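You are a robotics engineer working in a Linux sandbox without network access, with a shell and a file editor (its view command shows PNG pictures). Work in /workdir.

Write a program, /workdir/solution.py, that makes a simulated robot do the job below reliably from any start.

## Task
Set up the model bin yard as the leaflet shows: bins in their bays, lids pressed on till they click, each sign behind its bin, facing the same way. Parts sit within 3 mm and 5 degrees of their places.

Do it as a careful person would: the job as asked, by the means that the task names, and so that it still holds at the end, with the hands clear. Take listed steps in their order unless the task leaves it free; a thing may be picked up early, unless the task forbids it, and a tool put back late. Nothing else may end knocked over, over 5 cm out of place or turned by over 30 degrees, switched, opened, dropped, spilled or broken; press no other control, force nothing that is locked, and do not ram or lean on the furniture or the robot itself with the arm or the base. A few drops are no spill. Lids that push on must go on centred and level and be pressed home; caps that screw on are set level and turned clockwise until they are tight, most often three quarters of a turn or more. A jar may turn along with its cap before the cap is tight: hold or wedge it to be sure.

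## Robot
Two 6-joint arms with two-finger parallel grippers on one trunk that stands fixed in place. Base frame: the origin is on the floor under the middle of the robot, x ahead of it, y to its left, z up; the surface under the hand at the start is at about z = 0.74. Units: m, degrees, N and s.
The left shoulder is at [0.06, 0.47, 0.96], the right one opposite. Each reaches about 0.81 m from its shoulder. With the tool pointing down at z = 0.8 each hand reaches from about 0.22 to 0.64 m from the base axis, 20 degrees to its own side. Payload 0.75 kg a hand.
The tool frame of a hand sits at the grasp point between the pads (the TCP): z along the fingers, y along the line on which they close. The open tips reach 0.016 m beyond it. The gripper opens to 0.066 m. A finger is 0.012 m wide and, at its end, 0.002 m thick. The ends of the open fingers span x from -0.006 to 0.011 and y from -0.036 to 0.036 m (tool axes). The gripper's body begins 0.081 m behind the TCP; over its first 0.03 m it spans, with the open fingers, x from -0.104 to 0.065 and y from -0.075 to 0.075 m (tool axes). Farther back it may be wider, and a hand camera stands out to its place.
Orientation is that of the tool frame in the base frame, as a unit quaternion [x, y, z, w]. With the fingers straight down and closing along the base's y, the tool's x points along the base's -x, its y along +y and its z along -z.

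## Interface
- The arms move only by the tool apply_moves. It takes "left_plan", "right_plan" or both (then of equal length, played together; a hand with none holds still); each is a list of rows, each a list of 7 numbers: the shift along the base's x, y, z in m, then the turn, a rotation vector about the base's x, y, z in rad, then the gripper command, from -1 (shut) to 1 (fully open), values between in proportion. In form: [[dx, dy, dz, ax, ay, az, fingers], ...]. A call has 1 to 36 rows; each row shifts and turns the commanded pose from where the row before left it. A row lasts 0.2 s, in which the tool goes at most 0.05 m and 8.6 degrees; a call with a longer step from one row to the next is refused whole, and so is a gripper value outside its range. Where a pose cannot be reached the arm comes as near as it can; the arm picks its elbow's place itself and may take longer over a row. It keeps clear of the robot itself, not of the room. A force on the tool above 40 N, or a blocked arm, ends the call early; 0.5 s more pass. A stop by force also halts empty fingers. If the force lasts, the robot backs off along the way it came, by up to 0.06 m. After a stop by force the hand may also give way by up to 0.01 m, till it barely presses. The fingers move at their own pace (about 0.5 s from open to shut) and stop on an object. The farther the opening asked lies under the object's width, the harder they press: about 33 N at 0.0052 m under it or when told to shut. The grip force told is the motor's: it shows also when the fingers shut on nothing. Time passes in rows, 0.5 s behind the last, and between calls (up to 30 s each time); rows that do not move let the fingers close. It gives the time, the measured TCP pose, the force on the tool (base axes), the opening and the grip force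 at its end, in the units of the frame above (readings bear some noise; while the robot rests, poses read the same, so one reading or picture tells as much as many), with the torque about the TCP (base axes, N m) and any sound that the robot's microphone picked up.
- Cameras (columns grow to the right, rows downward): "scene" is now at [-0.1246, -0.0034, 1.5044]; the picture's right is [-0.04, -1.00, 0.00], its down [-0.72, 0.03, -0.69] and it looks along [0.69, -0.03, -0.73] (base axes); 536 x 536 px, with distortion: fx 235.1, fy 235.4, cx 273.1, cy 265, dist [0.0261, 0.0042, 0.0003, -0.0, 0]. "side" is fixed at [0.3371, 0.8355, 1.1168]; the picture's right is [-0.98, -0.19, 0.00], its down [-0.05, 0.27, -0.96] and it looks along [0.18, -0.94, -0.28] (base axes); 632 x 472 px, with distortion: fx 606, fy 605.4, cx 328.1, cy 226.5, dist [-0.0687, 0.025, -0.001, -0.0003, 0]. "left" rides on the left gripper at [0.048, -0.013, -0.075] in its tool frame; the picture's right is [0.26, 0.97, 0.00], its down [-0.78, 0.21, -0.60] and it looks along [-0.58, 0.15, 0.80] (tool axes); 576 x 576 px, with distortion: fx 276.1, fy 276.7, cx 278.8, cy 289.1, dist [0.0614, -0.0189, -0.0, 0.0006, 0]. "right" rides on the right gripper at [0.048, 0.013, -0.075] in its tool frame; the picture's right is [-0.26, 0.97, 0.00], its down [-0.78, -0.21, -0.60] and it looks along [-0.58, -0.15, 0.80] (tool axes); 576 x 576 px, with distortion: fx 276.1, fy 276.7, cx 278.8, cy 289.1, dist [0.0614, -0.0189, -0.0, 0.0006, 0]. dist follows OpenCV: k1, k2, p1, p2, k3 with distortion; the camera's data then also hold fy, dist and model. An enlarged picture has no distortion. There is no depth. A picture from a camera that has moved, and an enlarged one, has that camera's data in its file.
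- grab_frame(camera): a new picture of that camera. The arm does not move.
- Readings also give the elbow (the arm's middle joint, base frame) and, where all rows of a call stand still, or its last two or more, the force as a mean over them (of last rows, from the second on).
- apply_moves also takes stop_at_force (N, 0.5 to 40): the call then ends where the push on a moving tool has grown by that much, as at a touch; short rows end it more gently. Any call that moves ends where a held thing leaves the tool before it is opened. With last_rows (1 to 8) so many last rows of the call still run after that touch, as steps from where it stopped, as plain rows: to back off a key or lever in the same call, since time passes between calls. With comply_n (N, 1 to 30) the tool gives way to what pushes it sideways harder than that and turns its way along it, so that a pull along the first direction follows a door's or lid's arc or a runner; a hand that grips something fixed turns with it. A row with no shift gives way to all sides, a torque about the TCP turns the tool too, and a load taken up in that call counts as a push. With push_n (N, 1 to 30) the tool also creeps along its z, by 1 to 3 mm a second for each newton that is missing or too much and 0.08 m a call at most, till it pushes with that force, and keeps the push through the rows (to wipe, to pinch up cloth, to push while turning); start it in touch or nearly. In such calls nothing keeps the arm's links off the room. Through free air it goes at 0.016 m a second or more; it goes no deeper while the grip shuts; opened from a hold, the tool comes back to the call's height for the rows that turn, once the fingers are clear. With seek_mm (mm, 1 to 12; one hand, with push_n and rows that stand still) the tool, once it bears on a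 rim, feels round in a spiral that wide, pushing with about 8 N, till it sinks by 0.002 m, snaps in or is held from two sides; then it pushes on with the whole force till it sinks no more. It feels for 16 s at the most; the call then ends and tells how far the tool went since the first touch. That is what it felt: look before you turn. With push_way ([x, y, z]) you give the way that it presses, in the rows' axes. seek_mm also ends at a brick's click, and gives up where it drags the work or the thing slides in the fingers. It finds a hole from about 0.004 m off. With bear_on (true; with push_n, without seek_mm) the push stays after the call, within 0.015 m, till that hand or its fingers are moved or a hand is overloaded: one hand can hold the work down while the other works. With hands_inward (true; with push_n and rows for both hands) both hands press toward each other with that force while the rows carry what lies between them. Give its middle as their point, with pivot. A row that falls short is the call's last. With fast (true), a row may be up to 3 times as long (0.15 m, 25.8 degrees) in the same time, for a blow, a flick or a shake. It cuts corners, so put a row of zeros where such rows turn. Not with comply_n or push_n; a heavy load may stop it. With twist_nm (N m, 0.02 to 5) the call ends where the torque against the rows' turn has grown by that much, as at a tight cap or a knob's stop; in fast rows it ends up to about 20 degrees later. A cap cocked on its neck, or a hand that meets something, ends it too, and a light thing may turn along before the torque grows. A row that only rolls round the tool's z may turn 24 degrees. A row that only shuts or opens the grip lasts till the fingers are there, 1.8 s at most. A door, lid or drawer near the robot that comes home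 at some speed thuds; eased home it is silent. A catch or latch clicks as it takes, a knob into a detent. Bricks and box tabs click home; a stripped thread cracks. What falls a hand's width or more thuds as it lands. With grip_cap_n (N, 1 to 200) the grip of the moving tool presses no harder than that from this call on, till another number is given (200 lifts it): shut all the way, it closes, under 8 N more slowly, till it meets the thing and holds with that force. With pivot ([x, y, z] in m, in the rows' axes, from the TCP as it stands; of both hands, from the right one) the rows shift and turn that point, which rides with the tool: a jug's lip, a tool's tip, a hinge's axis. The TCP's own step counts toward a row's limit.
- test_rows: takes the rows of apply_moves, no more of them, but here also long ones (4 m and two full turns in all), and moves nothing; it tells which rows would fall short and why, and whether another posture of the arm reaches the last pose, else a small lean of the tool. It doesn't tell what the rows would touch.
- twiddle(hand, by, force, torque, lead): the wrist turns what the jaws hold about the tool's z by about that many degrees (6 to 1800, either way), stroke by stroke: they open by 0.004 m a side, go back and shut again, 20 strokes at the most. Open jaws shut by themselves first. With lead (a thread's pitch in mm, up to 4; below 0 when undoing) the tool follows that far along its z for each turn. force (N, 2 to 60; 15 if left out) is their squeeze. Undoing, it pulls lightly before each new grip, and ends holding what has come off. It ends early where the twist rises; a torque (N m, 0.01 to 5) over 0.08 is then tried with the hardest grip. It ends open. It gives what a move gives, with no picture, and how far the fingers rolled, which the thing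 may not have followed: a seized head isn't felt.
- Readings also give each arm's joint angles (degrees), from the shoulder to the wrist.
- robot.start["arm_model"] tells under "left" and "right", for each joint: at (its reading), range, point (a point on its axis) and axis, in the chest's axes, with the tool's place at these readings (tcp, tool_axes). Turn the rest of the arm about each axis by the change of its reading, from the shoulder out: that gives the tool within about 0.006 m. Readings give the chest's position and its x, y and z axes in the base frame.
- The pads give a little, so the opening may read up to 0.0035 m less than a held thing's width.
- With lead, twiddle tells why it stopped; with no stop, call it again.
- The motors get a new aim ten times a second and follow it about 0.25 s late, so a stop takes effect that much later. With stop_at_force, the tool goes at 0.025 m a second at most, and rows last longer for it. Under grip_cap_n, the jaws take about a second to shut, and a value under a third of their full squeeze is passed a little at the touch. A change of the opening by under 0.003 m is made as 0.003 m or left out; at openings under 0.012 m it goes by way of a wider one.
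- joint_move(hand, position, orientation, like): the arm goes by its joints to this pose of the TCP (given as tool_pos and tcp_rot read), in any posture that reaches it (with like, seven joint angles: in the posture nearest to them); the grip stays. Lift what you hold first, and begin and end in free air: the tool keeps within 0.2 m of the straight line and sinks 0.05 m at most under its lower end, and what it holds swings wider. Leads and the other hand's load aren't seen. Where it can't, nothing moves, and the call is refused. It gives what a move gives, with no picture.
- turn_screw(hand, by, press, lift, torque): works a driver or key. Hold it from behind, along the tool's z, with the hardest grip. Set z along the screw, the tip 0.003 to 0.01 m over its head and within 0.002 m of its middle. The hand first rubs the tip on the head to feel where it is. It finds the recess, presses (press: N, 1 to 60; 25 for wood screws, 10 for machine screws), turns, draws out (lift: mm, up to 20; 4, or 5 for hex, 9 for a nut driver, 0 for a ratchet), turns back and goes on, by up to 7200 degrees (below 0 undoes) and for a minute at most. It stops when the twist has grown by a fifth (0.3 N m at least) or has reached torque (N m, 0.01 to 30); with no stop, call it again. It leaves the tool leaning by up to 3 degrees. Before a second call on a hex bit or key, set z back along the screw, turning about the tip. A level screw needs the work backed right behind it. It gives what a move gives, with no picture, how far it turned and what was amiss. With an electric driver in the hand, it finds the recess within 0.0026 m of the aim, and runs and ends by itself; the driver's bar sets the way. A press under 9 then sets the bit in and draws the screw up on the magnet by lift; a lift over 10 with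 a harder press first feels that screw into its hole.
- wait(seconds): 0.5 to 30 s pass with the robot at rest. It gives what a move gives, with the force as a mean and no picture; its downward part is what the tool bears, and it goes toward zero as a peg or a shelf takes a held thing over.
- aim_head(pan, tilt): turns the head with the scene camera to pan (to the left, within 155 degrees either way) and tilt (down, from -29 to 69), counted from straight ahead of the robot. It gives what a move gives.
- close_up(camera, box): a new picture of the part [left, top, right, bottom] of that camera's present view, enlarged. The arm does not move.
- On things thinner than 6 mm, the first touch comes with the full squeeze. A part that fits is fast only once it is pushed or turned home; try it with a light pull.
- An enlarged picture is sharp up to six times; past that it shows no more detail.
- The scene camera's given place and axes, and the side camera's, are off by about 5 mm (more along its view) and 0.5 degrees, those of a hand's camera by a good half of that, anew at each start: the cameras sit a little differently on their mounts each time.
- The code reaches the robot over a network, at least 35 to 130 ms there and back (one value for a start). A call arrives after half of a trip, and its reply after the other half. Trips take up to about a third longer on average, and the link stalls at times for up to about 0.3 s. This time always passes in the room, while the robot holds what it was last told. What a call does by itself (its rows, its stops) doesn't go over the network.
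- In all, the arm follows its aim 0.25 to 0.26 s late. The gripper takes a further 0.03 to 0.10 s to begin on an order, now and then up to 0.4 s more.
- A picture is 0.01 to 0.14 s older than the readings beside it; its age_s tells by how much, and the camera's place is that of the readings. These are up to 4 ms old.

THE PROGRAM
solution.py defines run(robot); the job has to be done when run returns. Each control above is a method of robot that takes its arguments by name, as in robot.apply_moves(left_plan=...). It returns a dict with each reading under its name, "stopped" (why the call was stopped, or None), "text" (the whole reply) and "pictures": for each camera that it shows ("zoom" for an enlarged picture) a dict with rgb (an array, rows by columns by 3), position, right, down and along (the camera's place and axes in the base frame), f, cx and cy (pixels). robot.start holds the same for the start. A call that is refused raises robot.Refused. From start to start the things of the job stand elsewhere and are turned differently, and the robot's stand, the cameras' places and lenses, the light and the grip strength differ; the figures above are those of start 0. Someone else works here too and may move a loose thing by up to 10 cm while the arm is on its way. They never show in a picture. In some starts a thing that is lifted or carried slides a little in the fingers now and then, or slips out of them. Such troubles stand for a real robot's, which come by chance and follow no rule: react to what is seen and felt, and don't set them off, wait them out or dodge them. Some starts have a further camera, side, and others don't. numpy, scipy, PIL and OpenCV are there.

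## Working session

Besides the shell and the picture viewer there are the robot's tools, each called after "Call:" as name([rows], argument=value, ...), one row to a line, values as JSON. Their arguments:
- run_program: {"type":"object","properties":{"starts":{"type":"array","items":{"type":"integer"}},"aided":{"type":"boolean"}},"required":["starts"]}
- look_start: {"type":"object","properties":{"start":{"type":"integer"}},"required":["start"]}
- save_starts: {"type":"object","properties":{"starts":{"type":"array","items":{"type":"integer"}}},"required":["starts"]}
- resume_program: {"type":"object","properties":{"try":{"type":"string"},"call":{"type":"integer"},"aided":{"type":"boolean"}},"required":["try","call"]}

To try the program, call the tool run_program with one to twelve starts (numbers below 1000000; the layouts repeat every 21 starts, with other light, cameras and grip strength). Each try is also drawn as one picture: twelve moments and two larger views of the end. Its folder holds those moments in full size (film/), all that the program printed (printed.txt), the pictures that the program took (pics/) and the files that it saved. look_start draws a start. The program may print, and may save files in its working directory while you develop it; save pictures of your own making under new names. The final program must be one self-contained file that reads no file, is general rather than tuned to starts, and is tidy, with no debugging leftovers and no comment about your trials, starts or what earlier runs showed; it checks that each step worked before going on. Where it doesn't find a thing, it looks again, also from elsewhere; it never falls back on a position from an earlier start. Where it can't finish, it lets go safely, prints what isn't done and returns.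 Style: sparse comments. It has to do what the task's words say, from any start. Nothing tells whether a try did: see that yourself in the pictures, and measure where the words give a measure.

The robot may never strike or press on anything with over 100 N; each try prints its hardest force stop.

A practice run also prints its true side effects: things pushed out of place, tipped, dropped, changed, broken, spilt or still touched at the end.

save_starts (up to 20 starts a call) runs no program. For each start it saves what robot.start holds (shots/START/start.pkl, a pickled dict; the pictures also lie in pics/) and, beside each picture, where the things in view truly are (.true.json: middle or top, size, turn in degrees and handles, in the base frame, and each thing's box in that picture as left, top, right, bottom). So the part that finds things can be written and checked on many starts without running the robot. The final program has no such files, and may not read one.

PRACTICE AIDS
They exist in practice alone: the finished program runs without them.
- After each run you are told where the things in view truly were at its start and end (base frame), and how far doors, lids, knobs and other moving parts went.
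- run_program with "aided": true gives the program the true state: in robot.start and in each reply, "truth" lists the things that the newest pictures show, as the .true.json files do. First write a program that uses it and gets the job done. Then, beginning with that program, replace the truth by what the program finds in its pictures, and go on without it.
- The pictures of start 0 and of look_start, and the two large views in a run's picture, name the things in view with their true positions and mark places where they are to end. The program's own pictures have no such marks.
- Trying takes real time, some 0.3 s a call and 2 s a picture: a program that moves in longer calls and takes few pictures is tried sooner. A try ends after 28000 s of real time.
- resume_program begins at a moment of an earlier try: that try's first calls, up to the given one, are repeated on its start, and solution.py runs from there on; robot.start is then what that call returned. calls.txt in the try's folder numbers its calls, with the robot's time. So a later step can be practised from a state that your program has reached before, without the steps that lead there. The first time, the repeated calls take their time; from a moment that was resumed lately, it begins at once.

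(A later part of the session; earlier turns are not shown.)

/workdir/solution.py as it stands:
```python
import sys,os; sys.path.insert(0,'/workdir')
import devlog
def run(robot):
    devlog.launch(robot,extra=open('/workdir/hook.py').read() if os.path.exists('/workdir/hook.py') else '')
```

Call:
run_program(starts=[100,101,102,107,112,113,114,115])

```text
start 100: the program ran to its end; ended at 736 s after 518 calls; force stops 0; side effects: none; picture: runs/023_start100/film.png
truly, at the start (base frame, m): bin yard base middle [0.528, 0.047, 0.76], turned -168.0 degrees; blue model bin middle [0.635, 0.415, 0.786], turned 111.0 degrees; apple core sign middle [0.69, -0.202, 0.815], turned -90.0 degrees; yellow model bin middle [0.534, 0.444, 0.786], turned 167.0 degrees; cracked cup sign middle [0.63, -0.302, 0.815], turned -90.0 degrees; red model bin middle [0.595, 0.308, 0.786], turned -18.0 degrees; light bulb sign middle [0.63, -0.202, 0.815], turned -90.0 degrees; green model bin middle [0.476, 0.341, 0.786], turned -67.0 degrees; bottle sign middle [0.69, -0.302, 0.815], turned -90.0 degrees; blue bin lid middle [0.487, -0.302, 0.76], turned -90.0 degrees; yellow bin lid middle [0.572, -0.321, 0.76], turned 68.0 degrees; red bin lid middle [0.472, -0.193, 0.76], turned 50.0 degrees; green bin lid middle [0.574, -0.202, 0.76], turned -90.0 degrees; model bin board middle [0.564, 0.376, 0.744], turned -113.0 degrees
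truly, at the end (base frame, m): bin yard base middle [0.322, -0.138, 0.76], turned -91.0 degrees; blue model bin middle [0.31, -0.015, 0.787], turned -91.0 degrees; apple core sign middle [0.382, -0.016, 0.825], turned -91.0 degrees; yellow model bin middle [0.308, -0.097, 0.787], turned -91.0 degrees; cracked cup sign middle [0.381, -0.098, 0.825], turned -91.0 degrees; red model bin middle [0.307, -0.179, 0.787], turned -91.0 degrees; light bulb sign middle [0.379, -0.18, 0.825], turned -91.0 degrees; green model bin middle [0.306, -0.26, 0.787], turned -91.0 degrees; bottle sign middle [0.378, -0.262, 0.825], turned -91.0 degrees; blue bin lid middle [0.306, -0.015, 0.833], turned -90.0 degrees; yellow bin lid middle [0.304, -0.097, 0.833], turned 88.0 degrees; red bin lid middle [0.303, -0.179, 0.833], turned 89.0 degrees; green bin lid middle [0.302, -0.26, 0.833], turned -90.0 degrees; model bin board middle [0.564, 0.376, 0.744], turned -113.0 degrees; green two-by-four brick middle [0.451, 0.8, 0.752], turned 91.0 degrees
The bin yard is set up.

start 101: the program ran to its end; ended at 583 s after 432 calls; force stops 0; side effects: none; picture: runs/023_start101/film.png
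truly, at the start (base frame, m): bin yard base middle [0.521, -0.055, 0.76], turned -8.0 degrees; blue model bin middle [0.616, 0.376, 0.786], turned 153.0 degrees; apple core sign middle [0.69, -0.302, 0.815], turned -90.0 degrees; yellow model bin middle [0.502, 0.32, 0.786], turned -158.0 degrees; cracked cup sign middle [0.63, -0.402, 0.815], turned -90.0 degrees; red model bin middle [0.643, 0.265, 0.786], turned 162.0 degrees; light bulb sign middle [0.63, -0.302, 0.815], turned -90.0 degrees; green model bin middle [0.527, 0.216, 0.786], turned -88.0 degrees; bottle sign middle [0.69, -0.402, 0.815], turned -90.0 degrees; blue bin lid middle [0.486, -0.402, 0.76], turned -90.0 degrees; yellow bin lid middle [0.573, -0.402, 0.76], turned -90.0 degrees; red bin lid middle [0.486, -0.302, 0.76], turned -90.0 degrees; green bin lid middle [0.573, -0.302, 0.76], turned -90.0 degrees; lid and sign board middle [0.585, -0.352, 0.755], turned -90.0 degrees
truly, at the end (base frame, m): bin yard base middle [0.335, -0.144, 0.76], turned -91.0 degrees; blue model bin middle [0.324, -0.02, 0.787], turned -91.0 degrees; apple core sign middle [0.396, -0.022, 0.825], turned -92.0 degrees; yellow model bin middle [0.321, -0.103, 0.787], turned -91.0 degrees; cracked cup sign middle [0.394, -0.104, 0.825], turned -91.0 degrees; red model bin middle [0.32, -0.184, 0.787], turned -91.0 degrees; light bulb sign middle [0.393, -0.186, 0.825], turned -92.0 degrees; green model bin middle [0.319, -0.266, 0.787], turned -92.0 degrees; bottle sign middle [0.391, -0.268, 0.825], turned -91.0 degrees; blue bin lid middle [0.32, -0.02, 0.833], turned -93.0 degrees; yellow bin lid middle [0.317, -0.103, 0.833], turned -91.0 degrees; red bin lid middle [0.316, -0.184, 0.833], turned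 -90.0 degrees; green bin lid middle [0.315, -0.266, 0.833], turned -91.0 degrees; green two-by-four brick middle [0.451, 0.7, 0.752], turned 91.0 degrees; blue two-by-two brick middle [0.511, 0.683, 0.752], turned -92.0 degrees; lid and sign board middle [0.585, -0.352, 0.755], turned -90.0 degrees
The bin yard is set up.

start 102: the program ran to its end; ended at 614 s after 452 calls; force stops 0; side effects: none; picture: runs/023_start102/film.png
truly, at the start (base frame, m): bin yard base middle [0.559, 0.053, 0.76], turned -81.0 degrees; blue model bin middle [0.624, 0.449, 0.786], turned -71.0 degrees; apple core sign middle [0.69, -0.202, 0.815], turned -90.0 degrees; yellow model bin middle [0.529, 0.425, 0.786], turned 40.0 degrees; cracked cup sign middle [0.63, -0.302, 0.815], turned -90.0 degrees; red model bin middle [0.627, 0.349, 0.786], turned -160.0 degrees; light bulb sign middle [0.63, -0.202, 0.815], turned -90.0 degrees; green model bin middle [0.538, 0.318, 0.786], turned -89.0 degrees; bottle sign middle [0.69, -0.302, 0.815], turned -90.0 degrees; blue bin lid middle [0.486, -0.302, 0.76], turned -90.0 degrees; yellow bin lid middle [0.573, -0.302, 0.76], turned -90.0 degrees; red bin lid middle [0.49, -0.219, 0.76], turned 171.0 degrees; green bin lid middle [0.573, -0.202, 0.76], turned -90.0 degrees; model bin board middle [0.577, 0.383, 0.744], turned -79.0 degrees
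truly, at the end (base frame, m): bin yard base middle [0.329, -0.137, 0.76], turned -90.0 degrees; blue model bin middle [0.317, -0.013, 0.787], turned -90.0 degrees; apple core sign middle [0.388, -0.015, 0.825], turned -90.0 degrees; yellow model bin middle [0.314, -0.096, 0.787], turned -91.0 degrees; cracked cup sign middle [0.387, -0.096, 0.825], turned -90.0 degrees; red model bin middle [0.315, -0.178, 0.787], turned -90.0 degrees; light bulb sign middle [0.387, -0.178, 0.825], turned -90.0 degrees; green model bin middle [0.314, -0.26, 0.787], turned -90.0 degrees; bottle sign middle [0.386, -0.261, 0.825], turned -90.0 degrees; blue bin lid middle [0.313, -0.013, 0.833], turned -90.0 degrees; yellow bin lid middle [0.31, -0.096, 0.833], turned -90.0 degrees; red bin lid middle [0.311, -0.178, 0.833], turned 90.0 degrees; green bin lid middle [0.31, -0.26, 0.833], turned -90.0 degrees; model bin board middle [0.577, 0.383, 0.744], turned -79.0 degrees; green two-by-four brick middle [0.451, 0.8, 0.752], turned 91.0 degrees
The bin yard is set up.

start 107: the program ran to its end; ended at 779 s after 601 calls; force stops 0; side effects: none; picture: runs/023_start107/film.png
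truly, at the start (base frame, m): bin yard base middle [0.499, 0.06, 0.76], turned -32.0 degrees; blue model bin middle [0.613, 0.43, 0.786], turned -69.0 degrees; apple core sign middle [0.688, -0.193, 0.815], turned -90.0 degrees; yellow model bin middle [0.51, 0.419, 0.786], turned 124.0 degrees; cracked cup sign middle [0.628, -0.293, 0.815], turned -90.0 degrees; red model bin middle [0.633, 0.325, 0.786], turned 18.0 degrees; light bulb sign middle [0.628, -0.193, 0.815], turned -90.0 degrees; green model bin middle [0.531, 0.296, 0.786], turned -87.0 degrees; bottle sign middle [0.688, -0.293, 0.815], turned -90.0 degrees; blue bin lid middle [0.484, -0.292, 0.76], turned -90.0 degrees; yellow bin lid middle [0.571, -0.292, 0.76], turned -90.0 degrees; red bin lid middle [0.485, -0.192, 0.76], turned -90.0 degrees; green bin lid middle [0.572, -0.192, 0.76], turned -90.0 degrees; lid and sign board middle [0.583, -0.243, 0.755], turned -90.0 degrees; model bin board middle [0.568, 0.362, 0.744], turned -77.0 degrees
truly, at the end (base frame, m): bin yard base middle [0.338, -0.144, 0.76], turned -92.0 degrees; blue model bin middle [0.329, -0.022, 0.787], turned -91.0 degrees; apple core sign middle [0.4, -0.023, 0.825], turned -91.0 degrees; yellow model bin middle [0.325, -0.104, 0.787], turned -92.0 degrees; cracked cup sign middle [0.397, -0.105, 0.825], turned -92.0 degrees; red model bin middle [0.323, -0.185, 0.787], turned -92.0 degrees; light bulb sign middle [0.395, -0.187, 0.825], turned -92.0 degrees; green model bin middle [0.321, -0.266, 0.787], turned -92.0 degrees; bottle sign middle [0.393, -0.269, 0.825], turned -92.0 degrees; blue bin lid middle [0.325, -0.021, 0.833], turned -91.0 degrees; yellow bin lid middle [0.321, -0.103, 0.833], turned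 -91.0 degrees; red bin lid middle [0.319, -0.184, 0.833], turned -91.0 degrees; green bin lid middle [0.317, -0.266, 0.833], turned -92.0 degrees; model bin board middle [0.568, 0.362, 0.744], turned -77.0 degrees; orange t-shirt middle [0.675, -0.516, 0.768], its own corners (two of the hem, then the upper outer ends) [[0.738, -0.534, 0.742], [0.709, -0.447, 0.742], [0.679, -0.42, 0.741], [0.719, -0.598, 0.741]], the middle of its top edge [0.575, -0.495, 0.742], 20% lying open
the blue sign does not go in
The bin yard is set up.

start 112: the program ran to its end; ended at 651 s after 444 calls; force stops 0; side effects: none; picture: runs/023_start112/film.png
truly, at the start (base frame, m): bin yard base middle [0.501, -0.001, 0.76], turned 161.0 degrees; blue model bin middle [0.644, 0.337, 0.786], turned -165.0 degrees; apple core sign middle [0.69, -0.302, 0.815], turned -90.0 degrees; yellow model bin middle [0.537, 0.339, 0.786], turned -177.0 degrees; cracked cup sign middle [0.63, -0.402, 0.815], turned -90.0 degrees; red model bin middle [0.619, 0.236, 0.786], turned 173.0 degrees; light bulb sign middle [0.63, -0.302, 0.815], turned -90.0 degrees; green model bin middle [0.527, 0.222, 0.786], turned 80.0 degrees; bottle sign middle [0.69, -0.402, 0.815], turned -90.0 degrees; blue bin lid middle [0.487, -0.402, 0.76], turned -90.0 degrees; yellow bin lid middle [0.574, -0.402, 0.76], turned -90.0 degrees; red bin lid middle [0.489, -0.284, 0.76], turned -166.0 degrees; green bin lid middle [0.574, -0.302, 0.76], turned -90.0 degrees; green two-by-four brick middle [0.451, 0.7, 0.752], turned 91.0 degrees; blue two-by-two brick middle [0.511, 0.683, 0.752], turned -92.0 degrees; black two-by-four building plate middle [0.582, 0.669, 0.745], turned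 -89.0 degrees
truly, at the end (base frame, m): bin yard base middle [0.331, -0.134, 0.76], turned -92.0 degrees; blue model bin middle [0.321, -0.009, 0.787], turned -92.0 degrees; apple core sign middle [0.393, -0.012, 0.825], turned -92.0 degrees; yellow model bin middle [0.317, -0.092, 0.787], turned -93.0 degrees; cracked cup sign middle [0.39, -0.095, 0.825], turned -92.0 degrees; red model bin middle [0.316, -0.173, 0.787], turned -92.0 degrees; light bulb sign middle [0.387, -0.177, 0.825], turned -92.0 degrees; green model bin middle [0.313, -0.256, 0.787], turned -92.0 degrees; bottle sign middle [0.384, -0.259, 0.825], turned -92.0 degrees; blue bin lid middle [0.317, -0.009, 0.833], turned -92.0 degrees; yellow bin lid middle [0.313, -0.092, 0.833], turned -92.0 degrees; red bin lid middle [0.312, -0.173, 0.833], turned -92.0 degrees; green bin lid middle [0.309, -0.255, 0.833], turned -92.0 degrees; green two-by-four brick middle [0.451, 0.7, 0.752], turned 91.0 degrees; blue two-by-two brick middle [0.511, 0.683, 0.752], turned -92.0 degrees; lid and sign board middle [0.583, -0.352, 0.755], turned -90.0 degrees
the green bin slipped out
The bin yard is set up.

start 113: the program ran to its end; ended at 727 s after 516 calls; force stops 0; side effects: none; picture: runs/023_start113/film.png
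truly, at the start (base frame, m): bin yard base middle [0.529, -0.143, 0.76], turned 20.0 degrees; blue model bin middle [0.648, 0.252, 0.786], turned 118.0 degrees; apple core sign middle [0.69, -0.352, 0.815], turned -90.0 degrees; yellow model bin middle [0.562, 0.257, 0.786], turned 156.0 degrees; cracked cup sign middle [0.63, -0.452, 0.815], turned -90.0 degrees; red model bin middle [0.656, 0.135, 0.786], turned 16.0 degrees; light bulb sign middle [0.63, -0.352, 0.815], turned -90.0 degrees; green model bin middle [0.538, 0.128, 0.786], turned -108.0 degrees; bottle sign middle [0.69, -0.452, 0.815], turned -90.0 degrees; blue bin lid middle [0.486, -0.452, 0.76], turned -90.0 degrees; yellow bin lid middle [0.573, -0.452, 0.76], turned -90.0 degrees; red bin lid middle [0.486, -0.352, 0.76], turned -90.0 degrees; green bin lid middle [0.565, -0.361, 0.76], turned -2.0 degrees; lid and sign board middle [0.585, -0.402, 0.755], turned -90.0 degrees; model bin board middle [0.596, 0.176, 0.744], turned -98.0 degrees
truly, at the end (base frame, m): bin yard base middle [0.332, -0.132, 0.76], turned -89.0 degrees; blue model bin middle [0.315, -0.008, 0.787], turned -89.0 degrees; apple core sign middle [0.387, -0.008, 0.825], turned -89.0 degrees; yellow model bin middle [0.318, -0.091, 0.787], turned -89.0 degrees; cracked cup sign middle [0.389, -0.089, 0.825], turned -89.0 degrees; red model bin middle [0.318, -0.174, 0.787], turned -89.0 degrees; light bulb sign middle [0.391, -0.172, 0.825], turned -89.0 degrees; green model bin middle [0.321, -0.254, 0.787], turned -89.0 degrees; bottle sign middle [0.393, -0.253, 0.825], turned -88.0 degrees; blue bin lid middle [0.311, -0.008, 0.833], turned -89.0 degrees; yellow bin lid middle [0.314, -0.092, 0.833],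 turned -88.0 degrees; red bin lid middle [0.314, -0.174, 0.833], turned -88.0 degrees; green bin lid middle [0.317, -0.254, 0.833], turned -89.0 degrees; green two-by-four brick middle [0.451, 0.65, 0.752], turned 91.0 degrees; blue two-by-two brick middle [0.511, 0.633, 0.752], turned -92.0 degrees; lid and sign board middle [0.585, -0.402, 0.755], turned -90.0 degrees
the base slipped out
the fingers missed the red bin
The bin yard is set up.

start 114: the program ran to its end; ended at 735 s after 498 calls; force stops 0; side effects: none; picture: runs/023_start114/film.png
truly, at the start (base frame, m): bin yard base middle [0.568, -0.035, 0.76], turned -88.0 degrees; blue model bin middle [0.645, 0.325, 0.786], turned -80.0 degrees; apple core sign middle [0.69, -0.302, 0.815], turned -90.0 degrees; yellow model bin middle [0.532, 0.316, 0.786], turned -168.0 degrees; cracked cup sign middle [0.63, -0.402, 0.815], turned -90.0 degrees; red model bin middle [0.644, 0.218, 0.786], turned 7.0 degrees; light bulb sign middle [0.63, -0.302, 0.815], turned -90.0 degrees; green model bin middle [0.545, 0.19, 0.786], turned -75.0 degrees; bottle sign middle [0.69, -0.402, 0.815], turned -90.0 degrees; blue bin lid middle [0.487, -0.402, 0.76], turned -90.0 degrees; yellow bin lid middle [0.574, -0.402, 0.76], turned -90.0 degrees; red bin lid middle [0.481, -0.287, 0.76], turned -40.0 degrees; green bin lid middle [0.574, -0.302, 0.76], turned -90.0 degrees; model bin board middle [0.587, 0.267, 0.744], turned -88.0 degrees; lid and sign board middle [0.585, -0.352, 0.755], turned -90.0 degrees
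truly, at the end (base frame, m): bin yard base middle [0.332, -0.14, 0.76], turned -92.0 degrees; blue model bin middle [0.323, -0.017, 0.787], turned -92.0 degrees; apple core sign middle [0.395, -0.019, 0.825], turned -92.0 degrees; yellow model bin middle [0.32, -0.099, 0.787], turned -92.0 degrees; cracked cup sign middle [0.392, -0.101, 0.825], turned -92.0 degrees; red model bin middle [0.318, -0.18, 0.787], turned -92.0 degrees; light bulb sign middle [0.389, -0.183, 0.825], turned -92.0 degrees; green model bin middle [0.314, -0.263, 0.787], turned -92.0 degrees; bottle sign middle [0.386, -0.265, 0.825], turned -92.0 degrees; blue bin lid middle [0.319, -0.016, 0.833], turned -92.0 degrees; yellow bin lid middle [0.316, -0.099, 0.833], turned -92.0 degrees; red bin lid middle [0.314, -0.18, 0.833], turned -92.0 degrees; green bin lid middle [0.31, -0.263, 0.833], turned -92.0 degrees; green two-by-four brick middle [0.451, 0.7, 0.752], turned 91.0 degrees; blue two-by-two brick middle [0.511, 0.683, 0.752], turned -92.0 degrees; lid and sign board middle [0.585, -0.352, 0.755], turned -90.0 degrees
the base is not where it was
the yellow bin is not where it was
The bin yard is set up.

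start 115: the program ran to its end; ended at 622 s after 447 calls; force stops 0; side effects: none; picture: runs/023_start115/film.png
truly, at the start (base frame, m): bin yard base middle [0.608, -0.088, 0.76], turned -101.0 degrees; blue model bin middle [0.619, 0.301, 0.786], turned 134.0 degrees; apple core sign middle [0.69, -0.352, 0.815], turned -90.0 degrees; yellow model bin middle [0.519, 0.303, 0.786], turned 1.0 degrees; cracked cup sign middle [0.63, -0.452, 0.815], turned -90.0 degrees; red model bin middle [0.629, 0.204, 0.786], turned 13.0 degrees; light bulb sign middle [0.63, -0.352, 0.815], turned -90.0 degrees; green model bin middle [0.525, 0.184, 0.786], turned -92.0 degrees; bottle sign middle [0.69, -0.452, 0.815], turned -90.0 degrees; blue bin lid middle [0.489, -0.431, 0.76], turned -69.0 degrees; yellow bin lid middle [0.573, -0.452, 0.76], turned -90.0 degrees; red bin lid middle [0.486, -0.352, 0.76], turned -90.0 degrees; green bin lid middle [0.573, -0.352, 0.76], turned -90.0 degrees; lid and sign board middle [0.585, -0.402, 0.755], turned -90.0 degrees; model bin board middle [0.568, 0.247, 0.744], turned -82.0 degrees
truly, at the end (base frame, m): bin yard base middle [0.332, -0.144, 0.76], turned -92.0 degrees; blue model bin middle [0.322, -0.02, 0.787], turned -92.0 degrees; apple core sign middle [0.392, -0.023, 0.825], turned -92.0 degrees; yellow model bin middle [0.32, -0.103, 0.787], turned -92.0 degrees; cracked cup sign middle [0.391, -0.105, 0.825], turned -92.0 degrees; red model bin middle [0.316, -0.185, 0.787], turned -92.0 degrees; light bulb sign middle [0.388, -0.187, 0.825], turned -92.0 degrees; green model bin middle [0.313, -0.267, 0.787], turned -92.0 degrees; bottle sign middle [0.386, -0.268, 0.825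], turned -92.0 degrees; blue bin lid middle [0.318, -0.02, 0.833], turned -93.0 degrees; yellow bin lid middle [0.316, -0.103, 0.833], turned -92.0 degrees; red bin lid middle [0.312, -0.185, 0.833], turned -91.0 degrees; green bin lid middle [0.309, -0.267, 0.833], turned -91.0 degrees; green two-by-four brick middle [0.451, 0.65, 0.752], turned 91.0 degrees; blue two-by-two brick middle [0.511, 0.633, 0.752], turned -92.0 degrees; black two-by-four building plate middle [0.583, 0.619, 0.745], turned -89.0 degrees
The bin yard is set up.
```

```bash
cd /workdir && ls && ls runs 2>/dev/null | tail -5; wc -l src/*.py; cat final.py; cat t/result.py | head -60
```

```text
__pycache__
build.py
cal.py
core.py
dbg.py
devlog.py
ed.py
explib.py
final.py
frload.py
hook_drop.py
kin.py
mont.py
pics
py
runs
shots
solution.py
src
start0
t
truthlib.py
wrapper.py
023_start107
023_start112
023_start113
023_start114
023_start115
   98 src/a_geom.py
  269 src/b_vision.py
   96 src/c_fit.py
  144 src/d_parts.py
  190 src/e_arm.py
  132 src/f_find.py
  241 src/g_sight.py
  252 src/h_plan.py
  395 src/i_job.py
 1817 total
"""Builds the self-contained solution.py from src/, without the debugging lines."""
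import ast,glob,re
src=''.join(open(f).read() for f in sorted(glob.glob('/workdir/src/*.py')))
lines=src.split('\n'); drop=set()
def is_trace(n): return isinstance(n,ast.Expr) and isinstance(n.value,ast.Call) and getattr(n.value.func,'id','')=='trace'
for n in ast.walk(ast.parse(src)):
    if is_trace(n): drop|=set(range(n.lineno-1,n.end_lineno))
    elif isinstance(n,ast.FunctionDef) and n.name in('trace','miss'): drop|=set(range(n.lineno-3,n.end_lineno))
    elif isinstance(n,ast.Assign) and getattr(n.targets[0],'id','')=='odd': drop|=set(range(n.lineno-1,n.end_lineno))
    elif isinstance(n,ast.If) and all(map(is_trace,n.body)) and not n.orelse: drop|=set(range(n.lineno-1,n.end_lineno))
out='\n'.join(l for i,l in enumerate(lines) if i not in drop)
assert not re.search(r'\b(trace|miss|odd)\b',out), re.findall(r'.*\b(?:trace|miss|odd)\b.*',out)
compile(out,'solution.py','exec')
open('/workdir/solution.py','w').write(out); print(len(out.split('\n')),'lines')
import sys,glob,re
for d in sorted(sum((glob.glob(f'/workdir/runs/{r}*') for r in sys.argv[1:]),[])):
    tr=open(d+'/trace.txt').read()
    tries=[(m.group(1),m.group(2).count('enter') and len(re.findall(r'(?:^(?!.*enter).*\n)(?=.*enter)',m.group(2),re.M))) for m in re.finditer(r'grip (\w+ (?:bin|lid|sign))(.*?)(?:PLACED|TROUBLE|LEFT)',tr,re.S)]
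    print(d.split('/')[-1],'placed',len(re.findall(r'PLACED.*True',tr)),'tries',''.join(str(n) for _,n in tries),'sought',tr.count('sought'),'pressed',' '.join(a+b[:1] for a,b in re.findall(r'pressed (\d+) (\w*)',tr)),'slides',tr.count('grip base'),re.findall(r'.*(?:TROUBLE|CRASH|cpu|LEFT|DROP|PLACED.*False).*',tr))
```

```bash
cd /workdir && ./py t/result.py 023; cat src/i_job.py
```

```text
023_start100 placed 11 tries 112151111121 sought 1 pressed 18s 18s 18s 18s slides 4 ['[388 569s] PLACED yellow lid False [-0.  -2.7  3.3 -0.9 -0.5 -1.3]', '[518 736s] cpu 79 MB 305']
023_start101 placed 11 tries 111111111111 sought 0 pressed 18 24 30s 18s 18s 18s slides 3 ['[238 330s] PLACED red lid False [2.  4.4 8.4 4.4 0.5 0.6]', '[432 583s] cpu 71 MB 306']
023_start102 placed 12 tries 111111111225 sought 0 pressed 18s 18s 18s 18s slides 2 ['[452 614s] cpu 72 MB 305']
023_start107 placed 11 tries 111112232218 sought 1 pressed 18s 18s 18s 18 24s slides 2 ['[541 707s] TROUBLE the blue sign does not go in', '[583 757s] PLACED blue sign False [ 4.1 -0.5  0.1 -0.4 -1.9 -0.5]', '[601 779s] cpu 71 MB 307']
023_start112 placed 11 tries 101111211212 sought 0 pressed 18s 18s 18s 18s slides 3 ['[111 181s] TROUBLE the green bin slipped out', '[444 651s] cpu 74 MB 316']
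023_start113 placed 11 tries 1110211111211 sought 0 pressed 18s 18s 18s 18 24s slides 5 ['[27 47s] TROUBLE the base slipped out', '[186 278s] TROUBLE the fingers missed the red bin', '[335 496s] PLACED blue lid False [ 0.8 -2.1  5.3 -1.9 -2.8 -0.8]', '[516 728s] cpu 94 MB 326']
023_start114 placed 12 tries 111115111111 sought 1 pressed 18s 18 24 30s 18s 18s slides 3 ['[59 105s] TROUBLE the base is not where it was', '[157 243s] TROUBLE the yellow bin is not where it was', '[498 735s] cpu 90 MB 325']
023_start115 placed 11 tries 111112111211 sought 0 pressed 18 24s 18 24s 18s 18 24s slides 4 ['[328 471s] PLACED yellow lid False [ 4.4 -0.5  0.1 -1.5  9.5 -2.7]', '[447 622s] cpu 81 MB 309']


# ---------------------------------------------------------------- the job

# where the base has to stand for an arm to work on it
STATIONS = {'left': flat(0.325, 0.15, TABLE, -90 * DEG), 'right': flat(0.325, -0.15, TABLE, -90 * DEG)}


class Job:
    def __init__(self, robot):
        self.robot = robot
        self.arms = [Arm(robot, side) for side in STATIONS]
        self.sight = Sight(robot, self.arms)
        self.base, self.parts = self.sight.base, self.sight.parts
        self.known = []

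    def fly(self, arm, goal):
        if not arm.follow(pick_flight(arm, goal, self.sight.points(arm.held))):
            raise Trouble(f'the {arm.side} arm was stopped on its way')

    def park(self, *arms):
        for arm in arms:
            rest = shifted(arm.rest, -0.13 * UP) if arm.held else arm.rest
            if norm(gap(arm.tool, rest)[:3]) > 0.03:
                self.fly(arm, rest)

    def use(self, arm):
        self.park(*(other for other in self.arms if other is not arm))

    def by_distance(self, point):
        return sorted(self.arms, key=lambda arm: norm(arm.shoulder - point))

    def lookouts(self, arm, target, height=0.93):
        return viewpoints(arm, target, height + (0.1 if arm.held else 0))

    # looking about

    def study_base(self, looks, arm=None):
        """Looks at the base from several sides."""
        if arm is None or not self.lookouts(arm, self.base.centre()):
            arm = self.by_distance(self.base.centre())[0]
        self.use(arm)
        good = 0
        for T in self.lookouts(arm, self.base.centre()):
            self.fly(arm, T)
            good += self.sight.see_base(arm, self.sight.look(arm), 25 if good else 50) is not None
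            if good == looks:
                break
        if not good:
            raise Trouble('the base is not where it was')
        if good > 1 and arm not in self.known:
            self.known.append(arm)

    def search(self, thing):
        """Looks over the table with the hands' cameras, first where the thing was last."""
        targets = [np.array([x, y, TABLE]) for y in (0.45, 0.15, -0.15, -0.45) for x in (0.35, 0.6)]
        if thing.last_seen is not None:
            targets = sorted([thing.last_seen, *targets], key=lambda target: norm(target - thing.last_seen))
        for target in targets:
            arm = self.by_distance(target)[0]
            self.use(arm)
            for T in self.lookouts(arm, target, 0.98)[:2]:
                self.fly(arm, T)
                view, hands = self.sight.look(arm), fingers_at(arm.tool, arm.width)
                if self.sight.find_base(view, hands) if thing is self.base else self.sight.find_part(view, thing, hands) > 0.5:
                    return
        raise Trouble(f'the {thing.name} is not to be seen')

    def survey(self):
        self.park(*self.arms)
        if not self.sight.find_base(self.sight.overview()):
            self.search(self.base)
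        self.study_base(1 if self.known else 3)
        self.sight.mend_scene_camera()
        self.sight.find_parts()
        self.sight.map_floor()

    # gripping

    def seize(self, arm, thing, grasp):
        arm.grip(0, grip_cap_n=100)
        trace('grip', thing.name, arm.width, (gap(arm.tool, thing.T @ grasp.T) / UNITS).round(1))
        if abs(arm.width - grasp.width) > 4.5 * MM:
            self.let_go(arm, grasp.opening)
            raise Trouble(f'the fingers missed the {thing.name}')
        arm.held, arm.held_width, arm.in_hand, arm.held_over = thing, arm.width, inv(arm.tool) @ thing.T, False

    def let_go(self, arm, opening):
        arm.release(opening)
        arm.travel([backed(arm.tool, 0.05)])

    def approach(self, arm, thing, grasp):
        """Brings the open hand close before the thing; False if it lies otherwise than the grasp was planned for."""
        sight, planned = self.sight, thing.T
        if abs(arm.width - grasp.opening) > 2 * MM:
            arm.grip(grasp.opening)
        self.fly(arm, backed(planned @ grasp.T, 0.05))
        for number in range(5):
            before, view = thing.T, sight.look(arm)
            if thing is self.base:
                sight.need_base(arm, view)
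            elif not sight.see_loose(arm, view, thing, 0 if number else 40):
                thing.not_at.append(thing.T)
                thing.lose()
                raise Trouble(f'the {thing.name} is not where it was')
            elif not number:
                sight.see_neighbours(arm, view, thing)
            change, close = gap(planned, thing.T), backed(thing.T @ grasp.T, 0.035)
            if norm(change[:3]) > 0.018 or norm(change[3:]) > 10 * DEG or arm.margin(thing.T @ grasp.T) < 0:
                return False
            aside = at(inv(close), arm.tool[:3, 3])[:2]
            if number and norm(gap(before, thing.T)[:3]) < 4 * MM and norm(aside) < 4.5 * MM:
                return True
            arm.settle(close, 4 * MM, 2) if number else arm.travel([close])
        return False

    def clasp(self, arm, thing, grasp):
        arm.travel([thing.T @ grasp.T], 0.012)
        arm.settle(thing.T @ grasp.T, 1.5 * MM, 2)
        self.seize(arm, thing, grasp)

    # moving the base

    def bring_base(self, station):
        """Slides the base over the table to the station."""
        sight, base = self.sight, self.base
        riders = [part for part in self.parts if part.home]
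        loose = [part for part in self.parts if not part.home]
        for _ in range(9):
            off = gap(base.T, station)
            trace('base off', off / UNITS)
            if norm(off[:2]) < 0.025 and abs(off[5]) < 8 * DEG:
                return
            route = slide_route(sight.space, base.T, station, max(0.6, at(base.T, base.shape.V)[:, 0].max() + 0.015))
            arm, grasp, count = pick_slide(self.arms, route, at(inv(base.T), sight.points(base, *loose)), sight.points(base, *riders))
            trace('slide', arm.side, at(grasp.T, FINGERTIP) / MM, grasp.T[:3, 2], count, len(route))
            self.use(arm)
            if arm not in self.known:
                self.study_base(3, arm)
            if self.approach(arm, base, grasp):
                self.clasp(arm, base, grasp)
                self.drag(arm, grasp, route[:count])
                self.study_base(1, arm)
        raise Trouble('the base does not come within reach')

    def drag(self, arm, grasp, route):
        sight, base = self.sight, self.base
        tip, lift = at(grasp.T, FINGERTIP), grasp.lift
        arm.brace()

        def hold(T, lag, lift):
            # with part of its weight taken off the table, the base follows the hand
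            tool = T @ about(tip, np.r_[0, 0, 0, UP * lag]) @ grasp.T
            return shifted(tool, UP * lift * norm((tool[:3, 3] - arm.shoulder)[:2]) ** 2)

        try:
            arm.bear([hold(base.T, 0, lift)], 0.005)
            for stretch in np.array_split(route[1:], (len(route) + 3) // 5) + [route[-1:]]:
                off = gap(base.T @ grasp.T, arm.tool)
                lift -= 4 * max(0, off[2] - 3 * MM)
                goals = [hold(T, off[5], lift) for T in stretch]
                if min(map(arm.margin, goals)) < -DEG or abs(off[5]) > 18 * DEG:
                    break
                free = arm.bear(goals, 0.011)
                if not sight.track_base(arm) or not free:
                    break
            arm.bear([hold(base.T, gap(base.T @ grasp.T, arm.tool)[5] / 2, 0)], 0.005)
        except Trouble as trouble:
            print(trouble)
            trace('TROUBLE', trouble)
        self.let_go(arm, grasp.opening)
        sight.forget_base()

    # placing a part

    def take(self, arm, part, grasp):
        self.clasp(arm, part, grasp)
        arm.in_hand[1, 3] -= at(inv(arm.tool), part.centre())[1]
        part.taken_from, part.not_at = arm.tool @ arm.in_hand, []
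        arm.travel([shifted(arm.tool, UP * 0.033)], 0.011)
        self.sight.see_held(arm, self.sight.look(arm), spread(2, 2, 4, 3))

    def aim(self, arm, prior):
        """Looks at the base and at the held part; gives the base's pose as seen."""
        view = self.sight.look(arm)
        base = self.sight.need_base(arm, view)
        self.sight.see_held(arm, view, prior)
        return base

    def line_up(self, arm, part, base):
        """Brings the held part just over its place, and gives that place."""
        goal = part.place(base)
        for _ in range(4):
            above = shifted(goal @ ENTRIES[part.kind], UP * (DEPTHS[part.kind] + 0.007))
            if arm.margin(above @ inv(arm.in_hand)) < 0:
                raise Trouble(f'the place of the {part.name} is out of reach')
            arm.settle(above @ inv(arm.in_hand), 1.5 * MM, 2)
            goal = part.place(self.aim(arm, spread(1, 1, 1, 1)))
            off = gap(goal @ ENTRIES[part.kind], part.T)
            trace('above', (off / UNITS).round(1))
            if norm(off[:2]) < 3.5 * MM and norm(off[3:]) < 1.8 * DEG:
                break
        return goal

    def lower(self, arm, goal, depth, entry, feel):
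        """Lowers the held part into an opening of that depth; False if it stays up on the rim."""
        def off(T):
            return gap(T, arm.tool @ arm.in_hand)

        for height in np.array([6, 4.5, 4, 3.5, 5, 3.5]) * MM:
            if norm(off(entry)[:2]) < 0.7 * MM and off(entry)[2] < depth + 8 * MM:
                break
            arm.nudge(shifted(entry, UP * (depth + height)) @ inv(arm.in_hand))
            trace('hover', (off(entry) / UNITS).round(1))
        rim = depth - min(2.7 * MM, depth / 4)
        for _ in range(2):
            if off(goal)[2] > rim:
                arm.nudge(shifted(arm.tool, UP * (depth - 4.5 * MM - off(goal)[2])))
                trace('enter', (off(entry) / UNITS).round(1), arm.force)
        if off(goal)[2] > rim and feel:
            arm.push(7, seek_mm=5)
            trace('sought', (off(entry) / UNITS).round(1), arm.force)
        if off(goal)[2] > rim:
            return False
        for _ in range(1 if arm.held.kind == 'lid' else 4):
            if off(goal)[2] > 1.5 * MM and arm.force[2] < 12:
                arm.nudge(shifted(goal, UP * max(0, off(goal)[2] - 9 * MM)) @ inv(arm.in_hand))
                trace('down', (off(goal) / UNITS).round(1), arm.force)
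        return True

    def press(self, arm, lid, base):
        """Presses the lid, if it lies centred and level, till it clicks."""
        off = gap(lid.place(base), lid.T)
        for newtons in (18, 24, 30) if norm(off[:2]) < 2.5 * MM and norm(off[3:]) < 5 * DEG else ():
            if 'snap' not in arm.heard:
                arm.push(newtons)
                trace('pressed', newtons, arm.heard, (gap(lid.place(self.base.T), arm.tool @ arm.in_hand) / UNITS).round(1), arm.force)
        lid.clicked = 'snap' in arm.heard
        return lid.clicked

    def put(self, arm, part, goal):
        """Takes the held part to its place, seats it, lets go and looks whether it sits right."""
        depth = DEPTHS[part.kind]
        self.fly(arm, shifted(goal, UP * (depth + 0.022)) @ inv(arm.in_hand))
        for number in range(8):
            goal = self.line_up(arm, part, self.aim(arm, spread(2, 2, 3, 2)))
            arm.heard = ''
            if self.lower(arm, goal, depth, goal @ ENTRIES[part.kind], number in (3, 6)):
                base = self.aim(arm, spread(1.5, 1.5, 2, 1))
                trace('seen', (gap(part.place(base), part.T) / UNITS).round(1))
                if self.press(arm, part, base) if part.kind == 'lid' else part.seated(base, 7 * DEG):
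                    break
            arm.travel([shifted(arm.tool, UP * (depth + 0.012 - gap(goal, arm.tool @ arm.in_hand)[2]))], 0.008)
        else:
            raise Trouble(f'the {part.name} does not go in')
        part.T = arm.tool @ arm.in_hand
        self.let_go(arm, arm.held_width + 0.012)
        view = self.sight.look(arm)
        if not self.sight.see(arm, view, part, spread(2, 2, 2, 2)):
            part.lose()
            raise Trouble(f'the {part.name} is not seen in its place')
        self.judge(arm, view, part)
        trace('PLACED', part.name, part.home, (gap(part.place(self.base.T), part.T) / UNITS).round(1))

    def judge(self, arm, view, part):
        """Settles whether the part, as just seen in this view, is done."""
        in_view = inv(arm.tool) @ part.T
        base = self.sight.need_base(arm, view)
        part.T = arm.tool @ in_view
        part.home = part.clicked and part.seated(base, 8 * DEG) if part.kind == 'lid' else part.seated(base, 4 * DEG)
        if part.home:
            part.T = part.place(self.base.T)

    def leave(self, arm, goal):
        """Sets the held part down on the table, or a sign back into its holder."""
        part = arm.held
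        depth = DEPTHS['sign'] if part.kind == 'sign' and lean_of(goal) < 20 * DEG else 0
        self.fly(arm, shifted(goal, UP * (depth + 0.02)) @ inv(arm.in_hand))
        for number in range(3):
            self.sight.see(arm, self.sight.look(arm), part, spread(2, 2, 3, 2))
            arm.settle(shifted(goal, UP * (depth + 0.007)) @ inv(arm.in_hand))
            if not depth or self.lower(arm, goal, depth, goal, number > 0):
                break
        arm.settle(shifted(goal, -UP * MM) @ inv(arm.in_hand), 1.5 * MM, 2)
        part.T = arm.tool @ arm.in_hand
        self.let_go(arm, min(OPEN, arm.held_width + 0.016))
        trace('LEFT', part.name, miss(part))

    # the order of work

    def worker(self, todo):
        """The arm to go on with; the base is brought to it."""
        def effort(arm):
            off = gap(self.base.T, STATIONS[arm.side])
            ready = norm(off[:2]) < 0.035 and abs(off[5]) < 12 * DEG
            return min(norm(part.centre() - arm.shoulder) for part in todo) - 0.14 * ready, ready

        arm = min(self.arms, key=effort)
        if not effort(arm)[1]:
            self.bring_base(STATIONS[arm.side])
            self.study_base(3, arm)
        return arm

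    def step(self, todo):
        """Takes one of the parts a step nearer to its place."""
        sight, arm = self.sight, self.worker(todo)
        merit, grasp, goal, part = top((*pick_grasp(arm, part, part.T, part.places(self.base.T), sight.points(part)), part) for part in todo)
        direct = grasp is not None
        if not direct:
            part = min(todo, key=lambda each: len(each.failed_holds))
            points = sight.points(part)
            arm, grasp, goal = pick_stopover(arm, self.by_distance(part.centre()), part, part.places(self.base.T),
                                             free_spots(arm, sight.space, points), points)
        trace('TAKE', part.name, direct, merit, grasp.T[:3, 2], grasp.width)
        self.use(arm)
        if arm not in self.known:
            self.study_base(3, arm)
        try:
            if self.approach(arm, part, grasp):
                if norm(gap(part.T, part.place(self.base.T))[:3]) < 0.01:
                    view = sight.look(arm)
                    if sight.see(arm, view, part, spread(2, 2, 2, 2)):
                        self.judge(arm, view, part)
                if not part.home:
                    self.take(arm, part, grasp)
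                    self.put(arm, part, goal) if direct else self.leave(arm, goal)
        except Trouble:
            part.failed_holds.append(grasp.T)
            raise

    def missing(self):
        """The parts of the first step that isn't done."""
        left = [part for part in self.parts if not part.home]
        return [part for part in left if part.kind == left[0].kind]

    def deliver(self, arm):
        """Deals with a part that is still in the hand after a mishap."""
        part = arm.held
        goal = part.place(self.base.T)
        if part in self.missing() and not arm.held_over and reach_for(arm, goal @ inv(arm.in_hand), 0.045) > 2:
            arm.held_over = True
            self.use(arm)
            self.put(arm, part, goal)
        else:
            self.leave(arm, part.taken_from)

    def build(self):
        for arm in self.arms:
            if arm.held:
                self.deliver(arm)
        for _ in range(40):
            todo = self.missing()
            if not todo:
                return
            seen = [part for part in todo if part.T is not None]
            self.step(seen) if seen else self.search(todo[0])

    def withdraw(self):
        """Gets the hands up and away from whatever they were at."""
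        for arm in self.arms:
            if arm.tool[2, 3] < 0.95:
                if arm.held in (None, self.base):
                    arm.release(max(arm.width + 0.012, 0.03))
                arm.travel([arm.raised(arm.tool, arm.tool[2, 3] + 0.04)], 0.012)

    def finish(self):
        self.withdraw()
        for arm in self.arms:
            if arm.held:
                self.leave(arm, arm.held.taken_from)
        self.park(*self.arms)

    def attempt(self, *stages):
        try:
            for stage in stages:
                stage()
        except (Trouble, self.robot.Refused, np.linalg.LinAlgError) as trouble:
            print(trouble)
            trace('TROUBLE', trouble)
            return False
        return True

    def work(self):
        for _ in range(14):
            if self.attempt(self.withdraw, self.survey):
                if not self.missing():
                    break
                self.attempt(self.build)
        any(self.attempt(self.finish) for _ in range(3))
        left = [part.name for part in self.parts if not part.home]
        print('Not done: ' + ', '.join(left) if left else 'The bin yard is set up.')


def run(robot):
    Job(robot).work()
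```

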